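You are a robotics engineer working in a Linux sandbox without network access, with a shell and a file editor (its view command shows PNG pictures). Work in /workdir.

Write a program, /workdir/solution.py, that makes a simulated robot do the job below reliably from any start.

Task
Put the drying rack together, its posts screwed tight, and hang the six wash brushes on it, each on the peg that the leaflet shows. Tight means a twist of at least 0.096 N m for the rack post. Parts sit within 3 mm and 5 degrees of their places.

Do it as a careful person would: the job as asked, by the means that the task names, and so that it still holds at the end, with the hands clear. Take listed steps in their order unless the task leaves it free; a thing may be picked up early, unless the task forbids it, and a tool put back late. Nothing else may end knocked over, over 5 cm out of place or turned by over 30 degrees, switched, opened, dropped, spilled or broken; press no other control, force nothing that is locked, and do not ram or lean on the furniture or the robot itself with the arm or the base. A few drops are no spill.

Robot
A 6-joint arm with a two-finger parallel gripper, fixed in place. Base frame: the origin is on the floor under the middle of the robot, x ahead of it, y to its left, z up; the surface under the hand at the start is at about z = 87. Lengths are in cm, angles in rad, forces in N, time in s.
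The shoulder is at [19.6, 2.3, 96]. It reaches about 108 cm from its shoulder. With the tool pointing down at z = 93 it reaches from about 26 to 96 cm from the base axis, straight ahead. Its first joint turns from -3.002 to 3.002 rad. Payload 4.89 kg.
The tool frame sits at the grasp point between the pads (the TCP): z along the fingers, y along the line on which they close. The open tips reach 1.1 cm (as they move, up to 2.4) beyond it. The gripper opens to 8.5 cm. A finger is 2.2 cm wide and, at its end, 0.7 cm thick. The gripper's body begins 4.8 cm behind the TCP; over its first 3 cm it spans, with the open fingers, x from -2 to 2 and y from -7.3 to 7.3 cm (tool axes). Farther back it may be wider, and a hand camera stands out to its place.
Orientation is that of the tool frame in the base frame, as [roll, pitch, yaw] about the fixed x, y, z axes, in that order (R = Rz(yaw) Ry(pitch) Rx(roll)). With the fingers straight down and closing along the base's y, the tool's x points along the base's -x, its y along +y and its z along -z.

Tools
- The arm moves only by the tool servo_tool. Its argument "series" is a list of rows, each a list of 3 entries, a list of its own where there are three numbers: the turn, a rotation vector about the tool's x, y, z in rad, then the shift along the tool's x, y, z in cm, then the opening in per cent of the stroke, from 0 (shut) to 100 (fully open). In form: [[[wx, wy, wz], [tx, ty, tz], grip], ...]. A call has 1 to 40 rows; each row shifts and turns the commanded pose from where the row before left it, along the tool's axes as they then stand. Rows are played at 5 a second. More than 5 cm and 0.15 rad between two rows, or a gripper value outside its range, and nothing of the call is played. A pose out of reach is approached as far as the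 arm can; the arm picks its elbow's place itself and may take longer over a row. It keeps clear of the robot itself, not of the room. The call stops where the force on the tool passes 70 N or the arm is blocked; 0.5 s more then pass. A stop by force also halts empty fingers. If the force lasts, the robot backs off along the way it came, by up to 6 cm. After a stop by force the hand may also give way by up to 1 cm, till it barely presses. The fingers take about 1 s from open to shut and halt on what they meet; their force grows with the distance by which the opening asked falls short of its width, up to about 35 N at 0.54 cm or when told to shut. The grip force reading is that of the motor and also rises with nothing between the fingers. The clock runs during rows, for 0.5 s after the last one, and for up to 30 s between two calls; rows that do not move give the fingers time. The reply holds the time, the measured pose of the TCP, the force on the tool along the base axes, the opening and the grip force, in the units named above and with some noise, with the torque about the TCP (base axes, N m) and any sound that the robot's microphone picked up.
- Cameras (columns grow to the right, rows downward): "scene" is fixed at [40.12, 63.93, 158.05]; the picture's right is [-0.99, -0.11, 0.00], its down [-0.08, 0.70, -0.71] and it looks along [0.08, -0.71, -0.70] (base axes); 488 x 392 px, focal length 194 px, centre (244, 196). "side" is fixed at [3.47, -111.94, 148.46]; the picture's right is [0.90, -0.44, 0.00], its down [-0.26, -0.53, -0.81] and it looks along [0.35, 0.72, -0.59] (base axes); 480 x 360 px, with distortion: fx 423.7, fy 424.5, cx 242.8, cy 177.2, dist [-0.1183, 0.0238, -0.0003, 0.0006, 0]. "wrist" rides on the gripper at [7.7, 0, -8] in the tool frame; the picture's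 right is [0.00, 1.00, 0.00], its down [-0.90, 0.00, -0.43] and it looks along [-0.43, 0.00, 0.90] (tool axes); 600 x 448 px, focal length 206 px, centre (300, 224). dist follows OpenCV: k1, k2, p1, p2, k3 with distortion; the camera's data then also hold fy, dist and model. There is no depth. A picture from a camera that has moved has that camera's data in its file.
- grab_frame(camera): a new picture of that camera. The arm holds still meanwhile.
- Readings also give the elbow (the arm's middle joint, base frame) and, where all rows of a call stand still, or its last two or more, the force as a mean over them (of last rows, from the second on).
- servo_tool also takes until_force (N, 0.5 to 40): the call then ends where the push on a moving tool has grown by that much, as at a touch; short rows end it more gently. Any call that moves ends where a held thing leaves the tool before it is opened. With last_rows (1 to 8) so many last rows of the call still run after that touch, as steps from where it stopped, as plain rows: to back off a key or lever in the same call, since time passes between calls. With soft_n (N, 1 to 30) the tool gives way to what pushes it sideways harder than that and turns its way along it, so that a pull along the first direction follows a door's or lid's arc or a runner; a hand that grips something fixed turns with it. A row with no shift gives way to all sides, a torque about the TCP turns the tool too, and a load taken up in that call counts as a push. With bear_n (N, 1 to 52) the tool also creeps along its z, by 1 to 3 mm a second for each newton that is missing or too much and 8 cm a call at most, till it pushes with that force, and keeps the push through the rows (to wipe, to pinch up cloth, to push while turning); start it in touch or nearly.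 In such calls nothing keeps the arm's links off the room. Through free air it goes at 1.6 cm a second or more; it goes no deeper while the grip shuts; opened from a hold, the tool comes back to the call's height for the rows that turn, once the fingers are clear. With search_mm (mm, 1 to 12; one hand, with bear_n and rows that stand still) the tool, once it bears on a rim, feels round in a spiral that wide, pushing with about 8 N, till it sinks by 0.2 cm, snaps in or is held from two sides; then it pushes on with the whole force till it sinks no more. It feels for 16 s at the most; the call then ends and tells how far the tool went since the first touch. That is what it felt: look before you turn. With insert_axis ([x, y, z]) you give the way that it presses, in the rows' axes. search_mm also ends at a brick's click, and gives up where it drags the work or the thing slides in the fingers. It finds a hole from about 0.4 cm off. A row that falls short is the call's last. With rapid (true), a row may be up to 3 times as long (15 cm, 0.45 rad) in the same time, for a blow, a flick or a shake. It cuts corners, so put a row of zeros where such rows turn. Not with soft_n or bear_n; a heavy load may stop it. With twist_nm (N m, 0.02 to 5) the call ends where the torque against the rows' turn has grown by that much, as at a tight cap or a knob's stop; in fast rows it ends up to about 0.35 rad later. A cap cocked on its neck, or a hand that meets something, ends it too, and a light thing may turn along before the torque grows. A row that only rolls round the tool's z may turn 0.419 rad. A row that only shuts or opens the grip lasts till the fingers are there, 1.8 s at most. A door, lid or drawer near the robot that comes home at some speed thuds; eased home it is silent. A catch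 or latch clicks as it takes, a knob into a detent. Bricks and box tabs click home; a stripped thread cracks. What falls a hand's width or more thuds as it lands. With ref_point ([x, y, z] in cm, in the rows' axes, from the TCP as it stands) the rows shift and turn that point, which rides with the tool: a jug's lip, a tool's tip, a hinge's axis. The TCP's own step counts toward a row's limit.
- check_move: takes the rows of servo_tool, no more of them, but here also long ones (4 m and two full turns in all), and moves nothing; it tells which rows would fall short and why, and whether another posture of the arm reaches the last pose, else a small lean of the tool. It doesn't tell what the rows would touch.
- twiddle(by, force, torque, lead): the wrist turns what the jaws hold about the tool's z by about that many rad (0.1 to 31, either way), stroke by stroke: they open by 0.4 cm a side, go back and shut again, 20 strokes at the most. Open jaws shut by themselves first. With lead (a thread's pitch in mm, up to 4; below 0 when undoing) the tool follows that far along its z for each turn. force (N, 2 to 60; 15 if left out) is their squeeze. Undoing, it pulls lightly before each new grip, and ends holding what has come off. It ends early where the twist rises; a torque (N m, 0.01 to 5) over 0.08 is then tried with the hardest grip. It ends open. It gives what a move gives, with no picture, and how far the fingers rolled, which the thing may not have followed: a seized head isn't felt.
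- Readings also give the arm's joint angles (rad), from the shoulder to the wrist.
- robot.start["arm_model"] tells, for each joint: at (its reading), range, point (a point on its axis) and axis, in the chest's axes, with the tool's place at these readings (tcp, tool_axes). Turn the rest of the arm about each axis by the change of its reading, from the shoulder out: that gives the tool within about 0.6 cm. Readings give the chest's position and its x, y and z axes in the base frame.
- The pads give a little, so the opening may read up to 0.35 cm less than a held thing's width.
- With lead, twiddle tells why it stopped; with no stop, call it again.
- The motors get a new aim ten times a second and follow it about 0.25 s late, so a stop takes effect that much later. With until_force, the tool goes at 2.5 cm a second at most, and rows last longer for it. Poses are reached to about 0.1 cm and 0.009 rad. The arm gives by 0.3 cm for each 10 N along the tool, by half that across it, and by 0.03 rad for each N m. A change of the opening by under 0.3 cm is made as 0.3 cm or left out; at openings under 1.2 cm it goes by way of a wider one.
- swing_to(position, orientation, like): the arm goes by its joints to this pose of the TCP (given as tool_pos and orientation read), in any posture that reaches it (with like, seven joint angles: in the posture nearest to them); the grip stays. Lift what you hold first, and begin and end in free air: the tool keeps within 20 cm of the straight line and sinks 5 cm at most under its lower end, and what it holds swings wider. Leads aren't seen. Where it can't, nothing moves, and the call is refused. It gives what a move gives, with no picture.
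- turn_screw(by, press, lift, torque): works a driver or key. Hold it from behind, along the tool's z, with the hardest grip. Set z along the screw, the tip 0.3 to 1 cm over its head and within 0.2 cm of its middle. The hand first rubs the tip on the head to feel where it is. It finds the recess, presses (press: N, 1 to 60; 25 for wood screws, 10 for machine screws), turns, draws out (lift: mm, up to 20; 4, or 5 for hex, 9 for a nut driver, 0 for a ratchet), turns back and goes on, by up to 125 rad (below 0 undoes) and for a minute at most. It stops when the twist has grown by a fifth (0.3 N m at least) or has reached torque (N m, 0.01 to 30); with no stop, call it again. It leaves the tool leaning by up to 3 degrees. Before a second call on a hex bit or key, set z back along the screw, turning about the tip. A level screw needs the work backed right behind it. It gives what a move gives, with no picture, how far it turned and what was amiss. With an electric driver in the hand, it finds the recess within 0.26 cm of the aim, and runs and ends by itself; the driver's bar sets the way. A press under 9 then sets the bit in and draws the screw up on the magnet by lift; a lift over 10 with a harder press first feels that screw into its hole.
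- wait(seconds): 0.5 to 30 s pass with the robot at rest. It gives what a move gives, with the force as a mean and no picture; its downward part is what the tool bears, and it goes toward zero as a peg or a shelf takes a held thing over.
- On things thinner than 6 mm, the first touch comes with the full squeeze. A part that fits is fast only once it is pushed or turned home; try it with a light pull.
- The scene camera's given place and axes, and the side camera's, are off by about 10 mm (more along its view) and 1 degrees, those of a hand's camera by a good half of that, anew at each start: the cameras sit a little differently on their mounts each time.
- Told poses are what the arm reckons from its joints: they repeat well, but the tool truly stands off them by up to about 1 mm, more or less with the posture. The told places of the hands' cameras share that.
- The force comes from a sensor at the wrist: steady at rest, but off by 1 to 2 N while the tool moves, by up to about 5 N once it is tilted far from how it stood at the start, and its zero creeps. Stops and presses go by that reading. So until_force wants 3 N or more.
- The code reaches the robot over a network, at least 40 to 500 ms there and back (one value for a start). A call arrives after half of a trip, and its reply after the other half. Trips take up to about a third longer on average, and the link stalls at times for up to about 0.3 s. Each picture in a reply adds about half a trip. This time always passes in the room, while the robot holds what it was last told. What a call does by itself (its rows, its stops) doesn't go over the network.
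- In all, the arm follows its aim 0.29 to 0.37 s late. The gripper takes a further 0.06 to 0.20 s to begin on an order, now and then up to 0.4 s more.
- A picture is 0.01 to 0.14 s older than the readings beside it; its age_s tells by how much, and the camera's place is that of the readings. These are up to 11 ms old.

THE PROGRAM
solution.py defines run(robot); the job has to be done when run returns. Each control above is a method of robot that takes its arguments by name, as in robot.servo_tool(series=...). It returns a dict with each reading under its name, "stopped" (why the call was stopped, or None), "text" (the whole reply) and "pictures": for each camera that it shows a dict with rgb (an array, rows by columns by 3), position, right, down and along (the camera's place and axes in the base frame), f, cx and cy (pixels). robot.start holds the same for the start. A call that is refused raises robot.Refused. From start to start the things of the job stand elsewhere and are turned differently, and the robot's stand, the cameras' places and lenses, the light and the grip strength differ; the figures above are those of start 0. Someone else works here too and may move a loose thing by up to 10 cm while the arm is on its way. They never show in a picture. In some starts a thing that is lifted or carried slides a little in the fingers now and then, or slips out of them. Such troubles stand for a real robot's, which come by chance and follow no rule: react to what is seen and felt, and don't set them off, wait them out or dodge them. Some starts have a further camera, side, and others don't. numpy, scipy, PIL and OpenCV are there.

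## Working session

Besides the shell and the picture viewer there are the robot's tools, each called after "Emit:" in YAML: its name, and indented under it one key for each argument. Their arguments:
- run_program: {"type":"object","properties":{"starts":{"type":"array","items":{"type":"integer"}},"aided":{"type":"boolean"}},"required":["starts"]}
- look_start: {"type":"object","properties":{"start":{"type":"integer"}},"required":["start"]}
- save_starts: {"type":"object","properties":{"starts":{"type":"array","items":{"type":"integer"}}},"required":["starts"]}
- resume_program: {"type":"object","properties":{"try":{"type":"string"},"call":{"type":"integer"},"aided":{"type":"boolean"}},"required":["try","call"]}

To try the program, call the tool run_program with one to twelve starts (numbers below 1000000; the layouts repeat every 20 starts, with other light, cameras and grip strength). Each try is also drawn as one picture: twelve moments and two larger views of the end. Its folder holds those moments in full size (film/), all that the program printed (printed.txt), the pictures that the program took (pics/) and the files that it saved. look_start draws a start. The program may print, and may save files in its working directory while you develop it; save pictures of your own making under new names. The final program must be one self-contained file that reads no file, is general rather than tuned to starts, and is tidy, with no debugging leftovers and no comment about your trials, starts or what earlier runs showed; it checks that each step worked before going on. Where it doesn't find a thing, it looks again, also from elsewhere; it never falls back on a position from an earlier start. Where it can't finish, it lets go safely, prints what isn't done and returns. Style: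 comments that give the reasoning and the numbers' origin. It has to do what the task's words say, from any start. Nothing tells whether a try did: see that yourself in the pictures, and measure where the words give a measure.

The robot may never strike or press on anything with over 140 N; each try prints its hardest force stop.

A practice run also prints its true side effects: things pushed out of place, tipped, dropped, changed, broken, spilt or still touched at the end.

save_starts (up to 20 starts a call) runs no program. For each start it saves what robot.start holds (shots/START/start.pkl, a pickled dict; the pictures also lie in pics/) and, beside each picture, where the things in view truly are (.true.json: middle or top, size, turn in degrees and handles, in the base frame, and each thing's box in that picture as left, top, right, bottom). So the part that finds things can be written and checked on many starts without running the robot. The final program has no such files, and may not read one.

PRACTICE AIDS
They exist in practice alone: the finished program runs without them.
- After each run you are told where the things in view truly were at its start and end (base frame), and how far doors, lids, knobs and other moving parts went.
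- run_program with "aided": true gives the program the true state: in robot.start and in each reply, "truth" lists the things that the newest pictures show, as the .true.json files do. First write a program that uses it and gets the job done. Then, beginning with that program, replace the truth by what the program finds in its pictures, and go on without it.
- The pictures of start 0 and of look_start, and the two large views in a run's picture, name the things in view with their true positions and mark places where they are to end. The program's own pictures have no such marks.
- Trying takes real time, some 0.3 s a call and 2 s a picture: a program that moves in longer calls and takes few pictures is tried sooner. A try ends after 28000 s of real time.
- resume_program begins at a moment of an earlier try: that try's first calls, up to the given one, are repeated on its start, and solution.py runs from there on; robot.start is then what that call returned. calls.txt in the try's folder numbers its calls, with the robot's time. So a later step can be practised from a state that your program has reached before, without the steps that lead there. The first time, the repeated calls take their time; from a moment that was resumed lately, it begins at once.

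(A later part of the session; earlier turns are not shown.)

```bash
cd /workdir; cat src/g_job.py
```

```text
# ---------------------------------------------------------------------------------------------
# Handling: taking a thing, bringing it to its seat, and letting go.
# ---------------------------------------------------------------------------------------------
class Handler(Bench):
    """A berth is a list of poses that a thing is to go through, the last being its seat."""

    def drawn_back(self, T, distance):
        """The pose drawn back along the fingers. Where the arm is too short for that, the hand leans."""
        back = T @ shift(z=-distance)
        for away in (0.0, 0.1, 0.2):
            leaning = pose(back[:3, 3]) @ self.outward(back[:3, 3], away) @ pose(turn=back[:3, :3])
            q = self.arm.chain.joints(leaning)
            if q is not None and q[2] > 0.4:
                break
        return leaning

    def free_grips(self, thing, T, grips):
        """The grips that the hand can take on a thing at T; tight ones come last."""
        grips = [grip for grip in grips if (T @ grip.T)[2, 2] < -0.6]  # from above, within 53 degrees
        rooms = {width: self.room(thing, width=width, loaded=False) for width in {grip.opening for grip in grips}}
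        gaps = [min(rooms[grip.opening].gap(T @ grip.T, self.drawn_back(T @ grip.T, grip.clear)), 0.4) for grip in grips]
        return [grips[k] for k in np.argsort(np.negative(gaps), kind="stable") if gaps[k] > 0.12]

    def berth_for(self, thing, grip, hold, berths, reserve=0.0):
        """The first of the berths at which the hand has room to bring the thing and to draw back."""
        room = self.room(thing, width=grip.opening, loaded=False)
        room.reserve = reserve
        for k, berth in enumerate(berths):
            hands = [T @ hold for T in berth]
            if room.gap(*hands, self.drawn_back(hands[-1], grip.clear)) > reserve:
                return k
        return None

    def serving(self, thing, grips, berths):
        """The grips that serve at a berth; first those that leave play for a slide in the fingers."""
        return (grip for reserve in (0.1, 0.02) for grip in grips
                if self.berth_for(thing, grip, grip.T, berths, reserve) is not None)

    def take(self, thing, berths, grips=None):
        """Grip a thing, if possible in a way that serves at a berth, after a last close look."""
        name, free = thing.part.name, self.free_grips(thing, thing.T, grips or thing.part.grips)
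        free.sort(key=thing.tried.count)
        for grip in itertools.chain(self.serving(thing, free, berths), free):
            if abs(self.arm.width - grip.opening) > 0.25:
                self.arm.fingers(grip.opening)
            way = self.way_to(self.drawn_back(thing.T @ grip.T, grip.clear))
            if way:
                break
        else:
            thing.lost = True
            raise Trouble("the fingers can't get at the %s" % name)
        self.arm.go(*way)
        found = self.measure(thing, thing.T, [self.snap()], IN_PLANE)
        if not found.good:
            thing.lost = True
            raise Trouble("the %s is not where it was" % name)
        self.settle(thing, found.T)
        at = thing.T @ grip.T
        if self.room(thing, width=grip.opening).gap(at) < 0.05:
            raise Trouble("the %s lies too close to something for this grip" % name)
        thing.tried.append(grip)
        thing.lost, thing.tight = True, False  # until it is in the hand: a failed grip may shift it
        self.arm.go(self.drawn_back(at, grip.clear - 1.0), stride=1.0)
        if self.arm.feel(at, 6.0, stride=0.5) and apart(self.arm.T, at) > 0.3:
            raise Trouble("the fingers met something %.1f cm before the %s" % (apart(self.arm.T, at), name))
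        width = self.arm.fingers(grip.shut)
        if abs(width - grip.width) > 0.35:
            self.arm.fingers(grip.opening)
            raise Trouble("the fingers shut to %.1f cm on the %s" % (width, name))
        self.held, self.grip, self.hold = thing, grip, inv(thing.T) @ self.arm.T
        thing.lost = False

    def lift(self, height):
        self.arm.go(raised(self.arm.aim, height), stride=0.7)

    def open_hand(self):
        self.held.T, self.held.lost, self.held = self.arm.T @ inv(self.hold), True, None
        self.arm.fingers(self.grip.opening)

    def let_go(self):
        self.open_hand()
        self.arm.go(self.drawn_back(self.arm.aim, self.grip.clear), stride=1.0)

    def regard_held(self, view):
        """See how the thing sits in the fingers: it can slide along the pads and turn between them."""
        doubts = [(0.15, 0.06, 0.05, 0.006, 0.015, 0.01)]
        doubts += [(far, 0.1, far, 0.015, 0.2 * far, 0.02) for far in (0.5, 1.2, 2.5)]
        found = self.follow(self.held, view.hand @ inv(self.hold), [view], doubts, self.hold @ shift(z=1.5))
        if found.score < 0.4:
            name = self.held.part.name
            self.set_down()
            raise Trouble("the %s can't be made out in the fingers" % name)
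        self.held.T, self.hold = found.T, inv(found.T) @ view.hand

    def regard_host(self, host, views):
        """See where the base or the rail is now. True if it is seen."""
        base, rail = self.base, self.rail
        if host is base:
            found = self.follow(base, base.T, views, [(far, 0, 0, 0.08 * far) for far in (0.08, 0.3, 1.0)])
            if found.good:
                self.settle(base, found.T)
            return found.good
        # The whole rack tells where its rail is, even if the fingers hide that. The rail itself
        # tells how far the brushes have tipped it over the front of the posts' shoulders.
        rack, edge = self.measure(base, base.T, views, (0.2, 0.2, 0.1, 0.004, 0.004, 0.01), RAIL_SEAT), shift(y=-0.9)
        found = self.measure(rail, rack.T @ rail.seat, views, (0.03, 0.03, 0.02, 0.02, 0.001, 0.002), edge)
        if rack.good or found.good:
            tipped = np.clip(step_between(rack.T @ RAIL_SEAT, found.T)[3], 0, 0.05)
            rail.T, rail.seat = found.T, RAIL_SEAT @ edge @ spin(X, tipped) @ inv(edge)
        return rack.good or found.good

    def bring(self, thing, host, seats, stand_offs, lift, low_over=None):
        """Bring a thing to the last stand-off before one of its seats on the host, and return that
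        seat. At each stand-off one view shows both the thing and the host, so that the errors of
        the camera and of the arm cancel."""
        def berths():
            return [[host.T @ shift(*offset) @ seat for offset in [*stand_offs, (0, 0, 0)]] for seat in seats]

        if not self.held:
            self.take(thing, berths())
            self.lift(lift)
        k = self.berth_for(thing, self.grip, self.hold, berths())
        if k is None:
            self.set_down(lambda T: any(self.serving(thing, self.free_grips(thing, T, thing.part.grips), berths())))
            raise Trouble("the %s has to be taken another way" % thing.part.name)
        if low_over is not None and (self.arm.T @ inv(self.hold))[2, 3] < self.table + 6:
            # Carry it low over the table, and raise it only in front of the rack.
            via = self.base.T @ low_over @ self.hold
            if self.room().gap(via) > 0.5 and self.way_to(via):
                self.travel(via)
        last = len(stand_offs) - 1
        for stage in [*range(last + 1), last, last]:
            self.travel(berths()[k][stage] @ self.hold)
            view = self.snap()
            self.regard_held(view)
            if not self.regard_host(host, [view]):
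                self.base.lost = True
                raise Trouble("the %s is not where it was" % host.part.name)
            error = step_between(berths()[k][stage], thing.T)
            if stage == last and norm(error[:3]) < 0.25 and norm(error[3:]) < 0.03:
                break
        self.arm.go(berths()[k][last] @ self.hold, stride=0.5)
        # The arm's least turn, 0.009 rad, moves a post's foot by 0.13 cm: make up for it by a shift.
        for _ in range(2):
            error = np.array(stand_offs[last]) - self.offset(host, seats[k])
            if norm(error) > 0.07:
                self.arm.go(pose(host.T[:3, :3] @ error) @ self.arm.aim)
        return seats[k]

    def offset(self, host, seat):
        """Where the held thing is, from its seat, in the host's axes."""
        return (inv(host.T) @ self.arm.T @ inv(self.hold))[:3, 3] - seat[:3, 3]

    def lower(self, seat, enough):
        """Lower the held thing onto its seat on the base, by feel. If it stops higher than `enough`
        it bears on a rim: then rub it round in small circles till it drops in, or take it up again."""
        start, high = self.arm.aim, self.offset(self.base, seat)[2]
        bottom = raised(start, -high - 0.5)
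        for radius in (0.0, 0.2, 0.35):  # friction takes 0.1 cm off each
            if radius:
                pressed = raised(start, self.arm.T[2, 3] - start[2, 3] - 0.17)  # the arm gives this much at 5 N
                self.arm.play([shift(x, y) @ pressed for x, y in circle(0, 0, radius)[::2]] + [pressed])
            self.arm.feel(bottom, 9.0, stride=0.2)
            high = self.offset(self.base, seat)[2]
            if high < enough:
                return
        self.arm.go(start, stride=0.5)
        raise Trouble("the %s stopped %.1f cm over its seat" % (self.held.part.name, high))

    def set_down(self, serves=lambda T: True):
        """Lay the held thing on a free patch of table, if possible in a pose that serves."""
        part, room = self.held.part, self.room()
        poses = [self.desk @ level(x, y, 0, yaw + np.pi / 2) @ pose(-apply(rest, part.middle) * (1, 1, 0)) @ rest
                 for rest in (*part.rests, np.eye(4)) for y in (-13, -17, -10, -20)
                 for x in (0, -5, 5, -10, 10) for yaw in ROUND]
        hands = [raised(T, 0.7) @ self.hold for T in poses]  # the tips may touch first
        roomy = [T for T, hand in zip(poses, hands) if room.gap(hand, raised(hand, 3), hand @ shift(z=-5)) > 1.2]
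        for T in itertools.chain(filter(serves, roomy), roomy):
            way = self.way_to(raised(T, 3) @ self.hold)
            if way:
                self.arm.go(*way)
                self.arm.feel(raised(T, -1.0) @ self.hold, 4.0)
                return self.let_go()
        raise Trouble("there is no room to lay the %s down" % part.name)

    def recover(self):
        """After trouble: note if the held thing is gone, and bring empty fingers clear."""
        self.arm.aim = self.arm.T.copy()
        if self.held and (self.arm.emptied or self.arm.width < self.grip.width - 0.35):
            self.open_hand()
        room, back = self.room(), self.drawn_back(self.arm.aim, 5.0)
        if not self.held and room.gap(self.arm.aim) < 1.0 and room.gaps(back)[0] is not None:
            self.arm.go(back, stride=1.0)

    def empty_hand(self):
        """Put down what the hand still holds: on a free patch, or else on whatever lies below it."""
        try:
            if self.held:
                self.set_down()
        except Trouble:
            self.recover()
            if self.held:
                self.arm.feel(raised(self.arm.aim, self.table - self.arm.aim[2, 3]), 4.0, stride=0.5)
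                self.let_go()


# ---------------------------------------------------------------------------------------------
# The job.
# ---------------------------------------------------------------------------------------------
TWIST = 0.15  # N m: half as much again as is asked, since the wrist's reading is off by up to 0.03


class Job(Handler):
    def know(self, thing):
        """Make sure of the base's place, and of this thing's."""
        for one in (self.base, thing):
            if one.lost:
                self.find(one)

    def seated(self, thing, place, slack):
        """Whether a thing, where it was last seen, is in this place; if so, that is noted."""
        if thing.seat is None and thing is not self.held and not thing.lost:
            if thing.part.astray(thing.T, place) < slack:
                thing.seat = inv(self.base.T) @ place
        return thing.seat is not None

    def confirm(self, thing, host, seat, views, slack, doubt=IN_PLANE):
        """Check in these views that a thing that was just let go is on its seat on the host."""
        self.regard_host(host, views)
        found = self.measure(thing, host.T @ seat, views, doubt)
        if found.good:
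            self.settle(thing, found.T)
        if not self.seated(thing, host.T @ seat, slack):
            thing.lost = True
            raise Trouble("the %s is not seen in its place" % thing.part.name)

    # The base.

    def shortfall(self, T):
        """By how much the farther stud of a base at T is out of reach for a hand that points down
        and brings the post."""
        chain = self.arm.chain
        far = max(norm(apply(T, (*stud, 0))[:2] - chain.foot[:2]) for stud in STUDS)
        return far - chain.radius(self.table + STUD_TOP + 1.0 + POST.grips[0].T[2, 3])

    def workable(self, T):
        """Whether, with the base at T, the hand would get at the dishes and the rail, and then,
        with the rack built, at the brushes."""
        def grips(thing):
            return self.free_grips(thing, thing.T, thing.part.grips)

        places = [thing.T for thing in self.things]
        self.settle(self.base, T)
        fine = all(thing.seat is not None or thing.lost or len(grips(thing)) > 3 for thing in (*self.dishes, self.rail))
        for thing, seat in zip((*self.dishes, *self.posts, self.rail), (*DISH_SEATS, *POST_SEATS, RAIL_SEAT)):
            thing.T = T @ seat
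        fine = fine and all(brush.lost or any(self.serving(brush, grips(brush), [[self.rail.T @ seat]]))
                            for brush, seat in zip(self.brushes, BRUSH_SEATS))
        for thing, place in zip(self.things, places):
            thing.T = place
        return fine

    def best_stand(self, sliding):
        """The nearest place for the base where it faces the front, leaves room for the fingers
        round the other things, and has its studs in reach. If it is to slide, the way must be free."""
        now, room = inv(self.desk) @ self.base.T, self.room(self.base, loaded=False)

        def gap(T):
            return room.distances(frame_points(BASE.blocks(self.desk @ T)[:1]))[3:].min()

        def cost(T):
            return (apart(T, now) + 10 * abs(np.sin(heading(T) - heading(now)))
                    + 20 * max(self.shortfall(self.desk @ T) + 0.6, 0) + 6 * max(2.2 - gap(T), 0))

        # The leaflet may stand askew by a quarter: the more to a side, the more to the front.
        stands = [level(x, y, 0, yaw) for x in np.arange(-10, 11.0) for y in np.arange(-14, 0.1, 0.5)
                  for yaw in np.arange(-3, 4) * 0.1 if y <= -0.25 * abs(x) - 12.2 * abs(yaw) - 0.4]
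        least = min(0.7, gap(now)) - 0.1
        for T in sorted(stands, key=cost):
            between = [now @ nudge(step_between(now, T) * s) for s in np.linspace(0, 1, 8)[1:-1]] if sliding else []
            if gap(T) > 0.7 and all(gap(step) > least for step in between) and self.workable(self.desk @ T):
                return self.desk @ T
        return self.desk

    def turn_base(self):
        """The brushes can't be hung from the leaflet's side, so the recesses must face the front."""
        base = self.base
        self.know(base)
        if self.held is not base and base.T[:3, 1] @ self.desk[:3, 1] > 0.8:
            return
        goal = self.best_stand(False)
        if not self.held:
            self.take(base, [[raised(goal, 3.7), goal]])
            self.lift(3.7)
        self.travel(raised(goal, 3.7) @ self.hold, stride=1.5, swing=0.08)
        self.arm.feel(raised(goal, -0.6) @ self.hold, 12.0)  # the base weighs 10 N
        self.leave_base()

    def draw_base(self):
        """Slide the base, with its dishes, nearer if a stud is out of reach."""
        base = self.base
        for _ in range(3):
            if self.held:
                self.leave_base()
            self.know(base)
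            if self.shortfall(base.T) < 0.5 or any(post.tight for post in self.posts):
                return
            goal = self.best_stand(True)
            if self.shortfall(goal) > self.shortfall(base.T) - 0.5:
                return
            self.take(base, [[goal]], FILLED_BASE_GRIPS)
            self.arm.feel(goal @ self.hold, 30.0, stride=0.5)
            self.leave_base()

    def leave_base(self):
        base = self.base
        self.let_go()
        self.settle(base, level(*base.T[:2, 3], self.table, heading(base.T)))
        if not self.regard_host(base, self.look(base.middle, 20, (0, 0.8, -0.8))):
            base.lost = True
            raise Trouble("the base is not where it was put")

    # The parts, in the leaflet's order.

    def put_dish(self, k):
        dish, seat = self.dishes[k], DISH_SEATS[k]
        self.know(dish)
        if self.seated(dish, self.base.T @ seat, 0.3):
            return
        seats = sorted((seat, seat @ spin(Z, np.pi)), key=lambda T: -(self.base.T @ T)[:3, 0] @ dish.T[:3, 0])
        # Over its recess the dish hides that recess's ends, so the first look is from in front of it.
        self.lower(self.bring(dish, self.base, seats, [(0, -4.5, 2.0), (0, 0, 1.6)], 2.0), 0.3)
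        self.let_go()
        self.confirm(dish, self.base, seat, [self.snap()], 0.3)

    def put_post(self, k):
        post, seat = self.posts[k], POST_SEATS[k]
        self.know(post)
        if post.tight and self.seated(post, self.base.T @ seat, 0.3):
            return
        # Before it is screwed, the post rests 0.45 cm over its seat; on top of the stud, 1.25 cm.
        if self.held or POST.astray(post.T, self.base.T @ raised(seat, 0.3)) > 1.2:
            seats = [seat @ spin(Z, turn - np.pi / 2) for turn in ROUND]
            self.lower(self.bring(post, self.base, seats, [(0, 0, 2.2)], 3.0), 0.85)
            if lean(self.arm.T @ DOWN) > 0.04:
                self.let_go()
                raise Trouble("the post stands on its stud, and has to be taken from above")
        else:
            self.take(post, [], POST.grips[:len(ROUND)])
        self.screw(post, self.base.T @ seat)
        views = self.look(apply(post.T, (0, 0, 10)), 24, (0.5, -0.5, 0, 1.0, -1.0), -0.6)
        self.confirm(post, self.base, seat, views, 0.3, (0.4, 0, 0, 0))

    def screw(self, post, stud):
        """Centre the hand over the stud, and turn the post that it holds there until it is tight."""
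        post.T, post.lost, self.held = stud, True, None
        self.arm.fingers(2.8)
        self.arm.go(level(*stud[:2, 3], self.arm.aim[2, 3], heading(self.arm.aim)) @ DOWN, stride=0.5)
        for _ in range(2):  # the thread has four turns of 1 mm, and a call rolls three
            self.arm.adopt(self.robot.twiddle(by=31, force=25, torque=TWIST, lead=1.0))
            post.tight = "torque asked" in self.arm.stopped
            if post.tight:
                break
        self.arm.fingers(3.6)
        self.arm.go(self.drawn_back(self.arm.aim, stud[2, 3] + POST_TOP + 3.8 - self.arm.aim[2, 3]), stride=1.0)
        if not post.tight:
            raise Trouble("the post does not come tight")

    def put_rail(self):
        rail, seat = self.rail, RAIL_SEAT
        self.know(rail)
        if self.seated(rail, self.base.T @ seat, 0.3):
            return
        self.bring(rail, self.base, [seat], [(0, -4.0, 2.8), (0, 0, 2.8)], 2.0, shift(0, -11, 2.5))
        self.lower(seat, 0.3)
        self.let_go()
        self.confirm(rail, self.base, seat, [self.snap()], 0.3)

    def hang_brush(self, k):
        brush, rail, seat = self.brushes[k], self.rail, BRUSH_SEATS[k]
        hung = raised(seat, -EYE_PLAY)
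        self.know(brush)
        if self.seated(brush, rail.T @ hung, 0.7):
            return
        self.bring(brush, rail, [seat], [(0, -3.6, 0), (0, -2.5, 0)], 2.0, level(PEGS[k] / 2, -7.0, 3.0, np.pi / 2))
        start = self.arm.aim
        self.arm.feel(pose(-self.offset(rail, seat)[1] * rail.T[:3, 1]) @ start, 3.0, stride=0.2)
        if self.offset(rail, seat)[1] < -0.3:
            self.arm.go(start, stride=0.5)
            raise Trouble("the %s met the peg's knob" % brush.part.name)
        self.arm.go(raised(self.arm.aim, 0.07 - EYE_PLAY), stride=0.1)
        self.let_go()
        self.confirm(brush, rail, hung, [self.snap()], 0.7, (0.4, 0.05, 0.04, 0.1))

    def inspect(self):
        """Look the rack over from two sides, with the hand well clear of it. What is not seen in
        its place is to be done again."""
        target = apply(self.base.T, (0, 0, 11))
        front = self.from_front(target)
        views = sum((self.look(target, 27, front + side * np.array([1, 0.5, 1.6, 0]), -0.6) for side in (0.45, -0.45)), [])
        self.regard_host(self.base, views)
        for thing in self.things:
            if thing.seat is not None:
                found = self.measure(thing, thing.T, views, (0.3, 0.2, 0.03, 0.03))
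                if found.count > 60 and (found.score < 0.45 or thing.part.astray(found.T, thing.T) > 0.5):
                    thing.seat, thing.lost = None, True

    def attempt(self, name, step, *details):
        """Try a step until it works. Each try begins with what is known by then."""
        for count in range(10):
            try:
                if count:
                    self.recover()
                if count % 4 == 3 and self.held not in (None, self.base):
                    self.set_down()  # to take it afresh, in another way
                step(*details)
                return True
            except (Trouble, self.robot.Refused, np.linalg.LinAlgError) as trouble:
                print("%s: %s" % (name, trouble))
                if isinstance(trouble, Missing):
                    break
        return False

    def assemble(self):
        """Go through the leaflet's steps. Only a brush can be left out without harm to the rest."""
        frame = [("turn the base", self.turn_base), ("left dish", self.put_dish, 0), ("right dish", self.put_dish, 1),
                 ("draw the base near", self.draw_base), ("right post", self.put_post, 1),
                 ("left post", self.put_post, 0), ("rail", self.put_rail)]
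        for step in frame + [(part.name, self.hang_brush, k) for k, part in enumerate(BRUSHES)]:
            if not self.attempt(*step):
                self.attempt("let go", self.empty_hand)
                if step in frame:
                    return

    def work(self):
        parts = [*self.dishes, *self.posts, self.rail, *self.brushes]
        if self.attempt("find the desk", self.find_desk) and self.attempt("survey", self.survey):
            for _ in range(3):
                self.assemble()
                self.attempt("inspect", self.inspect)
                if all(thing.seat is not None for thing in parts):
                    break
        missing = [thing.part.name for thing in parts if thing.seat is None]
        print("Not in place: %s." % ", ".join(missing) if missing else "The rack is built, and the brushes hang on it.")


def run(robot):
    Job(robot).work()
```

```bash
cd /workdir; cat src/e_room.py src/f_bench.py
```

```text
# ---------------------------------------------------------------------------------------------
# Keeping clear: the arm is a set of spheres, what stands about is a set of boxes.
# ---------------------------------------------------------------------------------------------
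# The robot's own camera mast and its head, triangulated in pictures of the scene camera.
MAST = [block((-11.7, -18.9, 80), (-7.7, -14.9, 160)), block((-11, -21, 151), (3, -7, 162))]


def hand_spheres(width):
    """Rows of x, y, z and radius, in the tool's axes: fingers, links, body and camera."""
    half, tip = width / 2, tip_reach(width)
    finger = [(x, half + 0.4, tip - back, 0.42) for x in (-0.75, 0, 0.75) for back in (0.38, 1.2)]
    finger += [(0, half + 1.0, tip - 2.6, 1.2), (0, half + 1.5, tip - 4.5, 1.8),
               (0, half / 2 + 3.0, -4.6, 2.2), (0, 4.3, -7.0, 2.5)]
    body = [(0, 0, -7.6, 3.0), (0, 0, -11.0, 4.2), (0, 0, -15.0, 4.2), (0, 0, -19.0, 4.5),
            (8.3, 0, -9.3, 2.9), (5.0, 0, -11.5, 2.2)]
    return np.vstack([finger, np.multiply(finger, (1, -1, 1, 1)), body])


def frame_points(blocks):
    """Spheres of no size over the boxes' edges and faces: they stand for a part that moves."""
    points = np.vstack([apply(middle, box(*[np.linspace(-h, h, 2 + int(2 * h / 1.7)) for h in half]))
                        for middle, half in blocks])
    return np.c_[points, np.zeros(len(points))]


class Room:
    """Gaps between the arm, with what it holds, and a set of boxes, the first being the table."""

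    MARGIN = 1.2  # cm: rows cut corners, and the boxes' places are known only so well

    def __init__(self, arm, blocks, load=None, width=None):
        self.arm = arm
        self.reserve = 0.0  # rad that the joints keep in hand, beyond the least
        blocks = blocks + MAST
        self.into = np.array([inv(middle) for middle, _ in blocks])
        self.half = np.array([half for _, half in blocks])
        self.hand = hand_spheres(arm.width if width is None else width)
        if load is not None:
            self.hand = np.vstack([self.hand, load])

    def distances(self, spheres):
        """The gap from each box to the nearest of these spheres."""
        out = np.abs(spheres[:, :3] @ self.into[:, :3, :3].transpose(0, 2, 1)
                     + self.into[:, None, :3, 3]) - self.half[:, None]
        return (norm(np.maximum(out, 0), axis=2) + np.minimum(out.max(2), 0) - spheres[:, 3]).min(1)

    def gaps(self, T):
        """The gap to each box and the joint angles; None for a pose that the arm can't take, or
        only with its elbow or its wrist all but straight."""
        q = self.arm.chain.joints(T)
        if q is None or min(self.arm.chain.spare(q) - 0.03, q[2] - 0.28, abs(np.sin(q[4])) - 0.15) < self.reserve:
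            return None, None
        hand = np.c_[apply(T, self.hand[:, :3]), self.hand[:, 3]]
        return self.distances(np.vstack([hand, self.arm.chain.spheres(T, q)])), q

    def gap(self, *poses):
        """The least gap at these poses; far below zero if one of them is out of reach. The table
        is known to within 0.1 cm, so any gap to it counts as ample."""
        least = np.inf
        for T in poses:
            gaps = self.gaps(T)[0]
            if gaps is None or gaps[0] < 0:
                return -100.0
            least = min(least, gaps[1:].min())
        return least

    def passes(self, start, goal, least):
        last = self.arm.chain.joints(start)
        for T in self.arm.way(start, goal, stride=1.2, swing=0.08):
            gaps, q = self.gaps(T)
            if gaps is None or (gaps < least).any() or (last is not None and np.abs(q - last).max() > 0.5):
                return False
            last = q
        return True

    def path(self, start, goal, heights, stations):
        """The shortest clear way: straight, or backing off, rising and passing by a station."""
        here, there = self.gaps(start)[0], self.gaps(goal)[0]
        if there is None or there.min() < -0.1:
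            return None
        # The hand may leave, or come to, a box that is nearer than the margin, but no nearer.
        least = np.minimum(self.MARGIN, there if here is None else np.minimum(here, there)) - 0.15

        def raised(T, z):
            return pose((T[0, 3], T[1, 3], max(T[2, 3], z)), T[:3, :3])

        ways = []
        for z, back, fore in itertools.product([0, *heights], (0, 6), (0, 6)):
            leave, come = start @ shift(z=-back), goal @ shift(z=-fore)
            a, b = raised(leave, z), raised(come, z)
            middles = [[], [pose(a[:3, 3], b[:3, :3])], [pose(b[:3, 3], a[:3, :3])]]
            for x, y in stations:
                spot = (x, y, max(a[2, 3], b[2, 3]))
                middles.append([pose(spot, a[:3, :3]), pose(spot, b[:3, :3])])
            ways += [[start, leave, a, *middle, b, come, goal] for middle in middles]
        ways = [[start] + [b for a, b in zip(way, way[1:]) if not np.allclose(a, b)] for way in ways]
        ways.sort(key=lambda way: sum(apart(a, b) + 2.0 for a, b in zip(way, way[1:])))
        known = {}

        def clear(a, b):
            key = a.tobytes() + b.tobytes()
            if key not in known:
                known[key] = self.passes(a, b, least)
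            return known[key]

        return next((way[1:] or [goal] for way in ways if all(map(clear, way, way[1:]))), None)


def hand_turn(side, tilt=0.0):
    """Fingers down with the camera toward the heading `side`, then tipped toward the camera."""
    return spin(Z, side) @ spin(Y, -tilt) @ DOWN


def gaze(mount, target, turn, distance):
    """The tool's pose that shows the target 15 degrees over the picture's middle, off the fingers."""
    sight = apply(mount, distance * np.array([0, -np.sin(0.26), np.cos(0.26)]))
    return pose(np.asarray(target) - turn[:3, :3] @ sight, turn[:3, :3])


# ---------------------------------------------------------------------------------------------
# The bench: what is known to be where, how to get about, and how to look for things.
# ---------------------------------------------------------------------------------------------
# A doubt of a pose is four numbers: sideways and up in cm, tilt and turn in rad. One view tells
# little about depth, so a thing whose height is known is fitted in its plane only.
IN_PLANE = (0.4, 0.0, 0.0, 0.04)
TABLE = 87.0  # the height that the task gives; a touch finds it exactly


def raised(T, height):
    return shift(z=height) @ T


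class Thing:
    def __init__(self, part):
        self.part = part
        self.T = None  # where it was last seen
        self.lost = True  # it isn't known to be there now
        self.seat = None  # its pose in the base's axes, once it is seen in its place
        self.tight = False  # of a post: the twist was felt
        self.tried = []  # the grips that it has been taken by

    @property
    def middle(self):
        return apply(self.T, self.part.middle)


class Bench:
    def __init__(self, robot):
        self.robot, self.arm = robot, Arm(robot)
        self.lens = None
        self.base, self.rail, self.holder = Thing(BASE), Thing(RAIL), Thing(HOLDER)
        self.dishes, self.posts = [Thing(DISH), Thing(DISH)], [Thing(POST), Thing(POST)]
        self.brushes = [Thing(part) for part in BRUSHES]
        self.things = [self.base, *self.posts, self.holder, *self.dishes, self.rail, *self.brushes]
        self.held = self.grip = self.hold = None  # the thing in the hand, and the tool in its axes
        # The desk's axes are those of the base as first found, with y toward the leaflet. Until
        # then the whole table counts as filled to the leaflet's height, 26.5 cm.
        self.desk = shift(z=TABLE)
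        self.fixtures = [block((-200, -200, -50), (200, 200, 27.5), self.desk)]
        self.rest_bars = {}

    @property
    def table(self):
        return self.desk[2, 3]

    def inward(self, place):
        """The heading from a place to the arm's foot: the camera's easiest side."""
        return bearing(self.arm.chain.foot[:2] - place[:2])

    def outward(self, place, angle):
        """The turn that leans the fingers at a place away from the foot, and so brings the wrist nearer."""
        return spin(apply(spin(Z, self.inward(place)), Y), angle)

    def from_front(self, place):
        """The side, counted from the inward one, that is the desk's front."""
        return wrap(heading(self.desk) - np.pi / 2 - self.inward(place))

    # Getting about.

    def blocks(self, *without):
        return [one for thing in self.things if thing.T is not None and thing not in without
                for one in thing.part.blocks(thing.T)]

    def room(self, *without, width=None, loaded=True):
        """The room without some things; leaving out the base leaves out what sits on it."""
        if self.base in without:
            without += tuple(thing for thing in self.things if thing.seat is not None)
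        load = frame_points(self.held.part.blocks(inv(self.hold))) if self.held and loaded else None
        blocks = self.fixtures + sum(self.rest_bars.values(), []) + self.blocks(self.held, *without)
        return Room(self.arm, blocks, load, width)

    def way_to(self, goal):
        foot = self.arm.chain.foot
        middle = bearing(goal[:3, 3] + self.arm.aim[:3, 3] - 2 * foot)
        stations = [apply(self.desk, (0, -12, 0))[:2], foot[:2] + 50 * np.array([np.cos(middle), np.sin(middle)])]
        return self.room().path(self.arm.aim, goal, self.table + np.array([6, 8, 11, 15, 20, 25, 31]), stations)

    def travel(self, goal, **pace):
        way = self.way_to(goal)
        if way is None:
            raise Trouble("no clear way leads to %s" % np.round(goal[:3, 3]))
        self.arm.go(*way, **pace)

    # Looking.

    def snap(self):
        picture = self.robot.grab_frame(camera="wrist")["pictures"]["wrist"]
        if self.lens is None:
            self.lens = Lens(inv(self.arm.T) @ told_camera(picture))
        # The picture's axes are given more finely than the tool's angles.
        hand = pose(self.arm.T[:3, 3], (told_camera(picture) @ inv(self.lens.told))[:3, :3])
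        if self.held:
            self.held.T = hand @ inv(self.hold)
        return View(picture, hand, self.arm.width, self.lens)

    def view_from(self, goal):
        """A view from this pose, or from as near to it as an empty hand gets. None if no way leads there."""
        way = self.way_to(goal)
        if way is None:
            return None
        try:
            self.arm.go(*way)
        except Trouble:
            if self.held:
                raise
        return self.snap()

    def look(self, target, distance, sides, tilt=0.0, most=1):
        """Views of a place from the first `most` of these sides that the arm can get to. The
        sides count from the inward one; where the arm is too short, the hand leans outward."""
        views, inward = [], self.inward(target)
        for side in sides:
            room = self.room()
            turns = (self.outward(target, away) @ hand_turn(inward + side, tilt) for away in (0.0, 0.2, 0.4, 0.6))
            poses = (gaze(self.lens.mount, target, turn, distance) for turn in turns)
            taken = (self.view_from(T) for T in poses if room.gap(T, raised(T, -2)) > 2.0)
            views += itertools.islice(filter(None, taken), 1)
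            if len(views) == most:
                break
        return views

    def measure(self, thing, T, views, doubt, pivot=None):
        """Fit a thing near T. The doubt holds about its middle, or, as six numbers, in the axes
        of a given pivot. The posts and the rail, once seated, count as part of the base."""
        part = thing.part
        if pivot is None:
            pivot, doubt = pose(part.middle, T[:3, :3].T), np.array(doubt)[[0, 0, 1, 2, 2, 3]]
        places = {other: other.T for other in self.things if not other.lost or other is self.base}
        places.update({other: T @ other.seat for other in self.things if thing is self.base and other.seat is not None})
        places[thing] = T
        joined = [other for other in (*self.posts, self.rail) if thing is self.base and other.seat is not None]
        pairs = []
        for piece in [thing] + joined:
            edges = Edges(moved(inv(T @ pivot) @ places[piece], piece.part.edges.table))
            screens = sum((other.part.blocks(place) for other, place in places.items() if other is not piece), [])
            pairs += [(edges, view.behind(screens)) for view in views]
        found = fit(pairs, T @ pivot, doubt)
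        found.T = found.T @ inv(pivot)
        paint = apply(found.T, part.paint)
        agree = [one for _, view in pairs[:len(views)]
                 for one in part.likeness(tone(view.colours(paint)) - view.wood)[view.shows(paint)]]
        found.likeness = np.sum(agree) / max(len(agree), 4)
        return found

    def follow(self, thing, T, views, doubts, pivot=None):
        """Fit a thing under ever wider doubts. It counts as having moved farther only if that
        fits clearly better: the fits of a thing that stood still differ by up to 0.07, or a few points."""
        best = None
        for doubt in doubts:
            found = self.measure(thing, T, views, doubt, pivot)
            if best is None or (found.score > best.score + 0.08 and found.hits > best.hits + 6):
                best = found
        return best

    def settle(self, thing, T):
        """Note where a thing is. What sits on the base goes with it, and a brush that lies at
        the rest's height tells where the rest's bars are."""
        thing.T, thing.lost = T, False
        for other in self.things:
            if thing is self.base and other.seat is not None:
                other.T = T @ other.seat
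        if thing in self.brushes and lean(T) < 0.03 and abs(T[2, 3] - self.table - ON_REST) < 0.15:
            self.rest_bars.setdefault(thing, [block(low, high, T) for low, high in REST_BARS])

    def plausible(self, thing, T):
        """On the desk, not one of the leaflet's drawings, and not in the place of its twin."""
        middle = apply(T, thing.part.middle)
        x, y, _ = apply(inv(self.desk), middle)
        twins = [other for other in self.things if other.part is thing.part and other is not thing and not other.lost]
        return (-55 < x < 35 and -35 < y < (5.5 if abs(x) < 18 else 28)
                and all(norm((twin.middle - middle)[:2]) > 1.7 for twin in twins))

    def spot(self, thing, views, centre, half, rests, doubt=IN_PLANE):
        """The fits that a search of these views leads to, best first. A rest of None is upright."""
        fits = []
        for rest in rests:
            if rest is None:
                places = search_standing(0.99, self.table + 4, self.table + 16, views, centre, half)
                guesses = [shift(x, y, self.table + HOLDER_TOP) for x, y in places]
            else:
                guesses = search_lying(thing.part, raised(rest, self.table), views, centre, half)
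            guesses = [T for T in guesses if self.plausible(thing, T)][:6]
            fits += [self.measure(thing, T, views, doubt) for T in guesses]
        return sorted((found for found in fits if self.plausible(thing, found.T)), key=lambda found: -found.merit)

    # Finding the desk, and the camera's true place.

    def sight_base(self, view, centre, half):
        """The base as one view shows it, while the camera's place is still in doubt."""
        guesses = search_lying(BASE, shift(z=self.table), [view], centre, half)[:4]
        fits = []
        for T in guesses + [self.base.T] * (not self.base.lost):
            T = self.measure(self.base, T, [view], (1.2, 2.0, 0.015, 0.03)).T
            fits.append(self.measure(self.base, T, [view], (0.1, 0.1, 0.1, 0.01, 0.01, 0.01), np.eye(4)))
        return max([found for found in fits if found.count > 200], key=lambda found: found.merit, default=Fit(None))

    def sweep(self, direction):
        """A view outward from 50 cm off the foot, high over whatever stands on the table."""
        place = self.arm.chain.foot * (1, 1, 0) + (50 * np.cos(direction), 50 * np.sin(direction), self.table + 31)
        return self.view_from(pose(place) @ hand_turn(direction + np.pi, -0.35))

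    def find_desk(self):
        foot = self.arm.chain.foot
        first = bearing(self.arm.T[:3, 3] - foot)
        self.base.lost = True
        for swing in (0.0, 0.5, -0.5, 1.0, -1.0, 1.5, -1.5, 2.0, -2.0):
            view = self.sweep(first + swing)
            if view is None:
                continue
            eye, along = view.camera[:3, 3], view.camera[:3, 2]
            found = self.sight_base(view, eye + along * (self.table - eye[2]) / along[2], 45)
            if found.merit > 0.45:
                view = self.sweep(bearing(found.T[:3, 3] - foot)) or view
                found = self.sight_base(view, found.T[:3, 3], 20)
            if found.merit > 0.55:
                break
        else:
            raise Trouble("the rack's base is nowhere to be seen")
        # Bare table shows in front of the base, and the leaflet behind it.
        T = level(*found.T[:2, 3], self.table, heading(found.T))
        patch = box(np.linspace(-12, 12, 25), np.linspace(-20, -7, 14), (0,))

        def woodiness(desk):
            places = apply(desk, patch)
            hue = (tone(view.colours(places)) - view.wood)[view.shows(places), 1:]
            return np.sum(norm(hue, axis=1) < 0.07) / max(len(hue), 20)

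        self.set_desk(max((T, T @ spin(Z, np.pi)), key=woodiness))
        self.settle(self.base, T)
        self.calibrate_camera()

    def set_desk(self, desk):
        """Box in the table, the wall and the leaflet, which leans back at 53 degrees from just
        behind the base. Until the survey, all to the left of the base counts as high as a post."""
        self.desk = desk
        self.fixtures = [block((-200, -32, -50), (200, 40, 0), desk), block((-200, 28, 0), (200, 60, 100), desk),
                         block((-27, 0, -20), (27, 36, 0), desk @ shift(y=6) @ spin(X, np.radians(53))),
                         block((-55, -14, 0), (-16, 30, 20.5), desk)]

    def calibrate_camera(self):
        """Sight the base from several sides, tilts and distances; from afar first, as the
        camera's error may put the base 3 cm from where it seems to be."""
        base, views = self.base, []
        for distance, tilt, sides, most in ((32, 0.0, (0, 1.6, -1.6, 0.9, -0.9), 3), (28, 0.45, (0.3, -0.8, 1.2), 1),
                                            (18, 0.0, (-1.2, 1.2, 0, 2.0, -2.0), 2), (18, 0.45, (0.8, -0.5, 0), 1),
                                            (20, -0.25, (0, 0.8, -0.8), 1)):
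            new = self.look(base.middle - 3 * self.desk[:3, 1], distance, sides, tilt, most)
            sightings = [(view, self.sight_base(view, base.middle, 16)) for view in new]
            sightings = self.sight_again(views, 0.4) + [pair for pair in sightings if pair[1].merit > 0.55]
            views = [view for view, _ in sightings]
            if len(sightings) >= 2:
                last = sightings[-1][1].T
                self.settle(base, calibrate(self.lens, level(*last[:2, 3], base.T[2, 3], heading(last)), sightings)[0])
                self.desk = raised(self.desk, base.T[2, 3] - self.table)
        self.lens.doubt_px = 4
        sightings = self.sight_again(views, 0.2)
        T, agreeing = calibrate(self.lens, base.T, sightings) if len(sightings) >= 5 else (None, 0)
        if agreeing < 5:
            self.lens, self.desk = Lens(self.lens.told), raised(self.desk, TABLE - self.table)
            raise Trouble("only %d views of the base agree" % agreeing)
        self.settle(base, T)
        self.set_desk(T if T[:3, 1] @ self.desk[:3, 1] > 0 else T @ spin(Z, np.pi))
        # The views leave the height in doubt by 0.2 cm, and with it the camera's own; a touch doesn't.
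        self.settle(base, calibrate(self.lens, raised(T, self.touch_base()), sightings, 0.01)[0])
        self.set_desk(base.T if base.T[:3, 1] @ self.desk[:3, 1] > 0 else base.T @ spin(Z, np.pi))

    def sight_again(self, views, doubt):
        fits = [fit([(BASE.edges, view)], self.base.T, np.repeat([doubt, doubt / 40], 3)) for view in views]
        return [(view, found) for view, found in zip(views, fits) if found.merit > 0.55]

    def touch_base(self):
        """How much higher than it looks a light touch finds the base's top, between the studs."""
        tips = tip_reach(self.arm.fingers(1.4))
        place = apply(self.base.T, (0, STUDS[0][1], BASE_TOP + tips))
        room, poses = self.room(), (pose(place) @ hand_turn(self.inward(place) + side) for side in ROUND)
        at = next((T for T in poses if room.gap(raised(T, 1.5), raised(T, 4)) > 1.0), None)
        if at is None:
            return 0.0
        self.travel(raised(at, 1.5))
        touched = self.arm.feel(raised(at, -0.8), 4.0, stride=0.15)
        higher = self.arm.T[2, 3] - at[2, 3]
        self.arm.go(raised(at, 4))
        if not touched or higher > 0.7:
            raise Trouble("the base's top is not felt where it is seen")
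        return higher

    # Finding the things.

    def overview(self, side=0.0):
        """Views of the desk's middle and of its left, from 40 cm and from the front."""
        views = []
        for place, swing in (((-2, -10, 0), 0.0), ((-26, -8, 0), 0.0), ((-18, -6, 0), -1.0)):
            target = apply(self.desk, place)
            front = self.from_front(target) + swing + side
            views += self.look(target, 40, (front, front + 0.5, front - 0.5, 0.0))
        return views

    def review(self, views, centre, half):
        """Check the loose things that these views show, and search them for those that are missing."""
        loose = [thing for thing in self.things if thing.seat is None and thing not in (self.base, self.held)]
        for thing in loose:
            if not thing.lost:
                found = self.measure(thing, thing.T, views, IN_PLANE)
                thing.lost = found.count > 100 and not found.good
        for thing in loose:
            if thing.lost:
                rest = None if thing in self.posts else shift(z=ON_REST) if thing in self.brushes else np.eye(4)
                fits = self.spot(thing, views, centre, half, [rest])
                if fits and fits[0].merit > 0.52:
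                    self.settle(thing, fits[0].T)

    def survey(self):
        self.review(self.overview(), apply(self.desk, (-12, -8, 0)), 36)
        for post in self.posts:
            if post.lost:
                self.find(post)
        # Behind the posts, 6 cm or more from them, stands a jar that is 18 cm high.
        behind = max(apply(inv(self.desk), post.middle)[1] for post in self.posts) + 5.0
        self.fixtures[-1] = block((-55, behind, 0), (-22, 30, 18.2), self.desk)
        for twins in (self.dishes, self.posts):
            twins.sort(key=lambda thing: np.inf if thing.lost else thing.middle @ self.desk[:3, 0])

    def find(self, thing):
        """Look for a thing that may not be where it was: first round there, then all over the desk."""
        part = thing.part
        rests = [raised(rest, z) for rest in part.rests for z in (0.0, 1.3)] + [None] * (part is POST)
        loose = 0.1 if thing is self.base else 1.0  # the base always lies flat on the table
        for attempt in range(4):
            if attempt % 2 == 0 and thing.T is not None:
                centre, half = np.r_[thing.middle[:2], self.table], 22
                views = self.look(centre, 34, np.array([0.8, -0.8, 0, 0.4, -0.4]) + 0.3 * attempt, -0.1, 2)
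            else:
                centre, half = apply(self.desk, (-10, -5, 0)), 42
                views = self.overview(0.35 * (attempt - 1))
            if not views:
                continue
            fits = []
            if thing.T is not None:
                doubts = [(far, far * loose, 0.1 * far * loose, 0.1 * far) for far in (0.5, 1.2)]
                fits = [self.follow(thing, thing.T, views, doubts)]
            if not fits or fits[0].merit < 0.58:
                fits += self.spot(thing, views, centre, half, rests, (0.6, 0.8 * loose, 0.1 * loose, 0.05))
            for guess in sorted((found for found in fits if found.merit > 0.3), key=lambda found: -found.merit)[:2]:
                thing.T = guess.T
                tilt = -0.25 if thing.middle[2] < self.table + 5 else -0.5
                close = self.look(thing.middle, 22, (0.8, -0.8, 0, 1.6, -1.6), tilt, 2) or views
                found = self.measure(thing, guess.T, views + close, (0.5, 0.8 * loose, 0.2 * loose, 0.05))
                found = self.measure(thing, found.T, close, (0.2, 0.2 * loose, 0.05 * loose, 0.02))
                if found.merit > 0.5:
                    self.settle(thing, self.levelled(thing, found, close).T)
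                    return self.review(views, centre, half)
        raise Missing("the %s is nowhere to be seen" % part.name)

    def levelled(self, thing, found, views):
        """The same fit with the thing lying flat or standing upright, unless that fits worse."""
        if thing is self.base:
            return Fit(level(*found.T[:2, 3], self.table, heading(found.T)))
        middle = pose(apply(found.T, thing.part.middle))
        for rest in [np.eye(4), *thing.part.rests]:
            up = found.T[:3, :3] @ rest[2, :3]
            if up[2] > 0.97:
                T = middle @ spin(unit(np.cross(up, Z)), np.arccos(min(up[2], 1))) @ inv(middle) @ found.T
                flat = self.measure(thing, T, views, (0.15, 0.15, 0.0, 0.02))
                if flat.merit > found.merit - 0.03:
                    return flat
        return found
```

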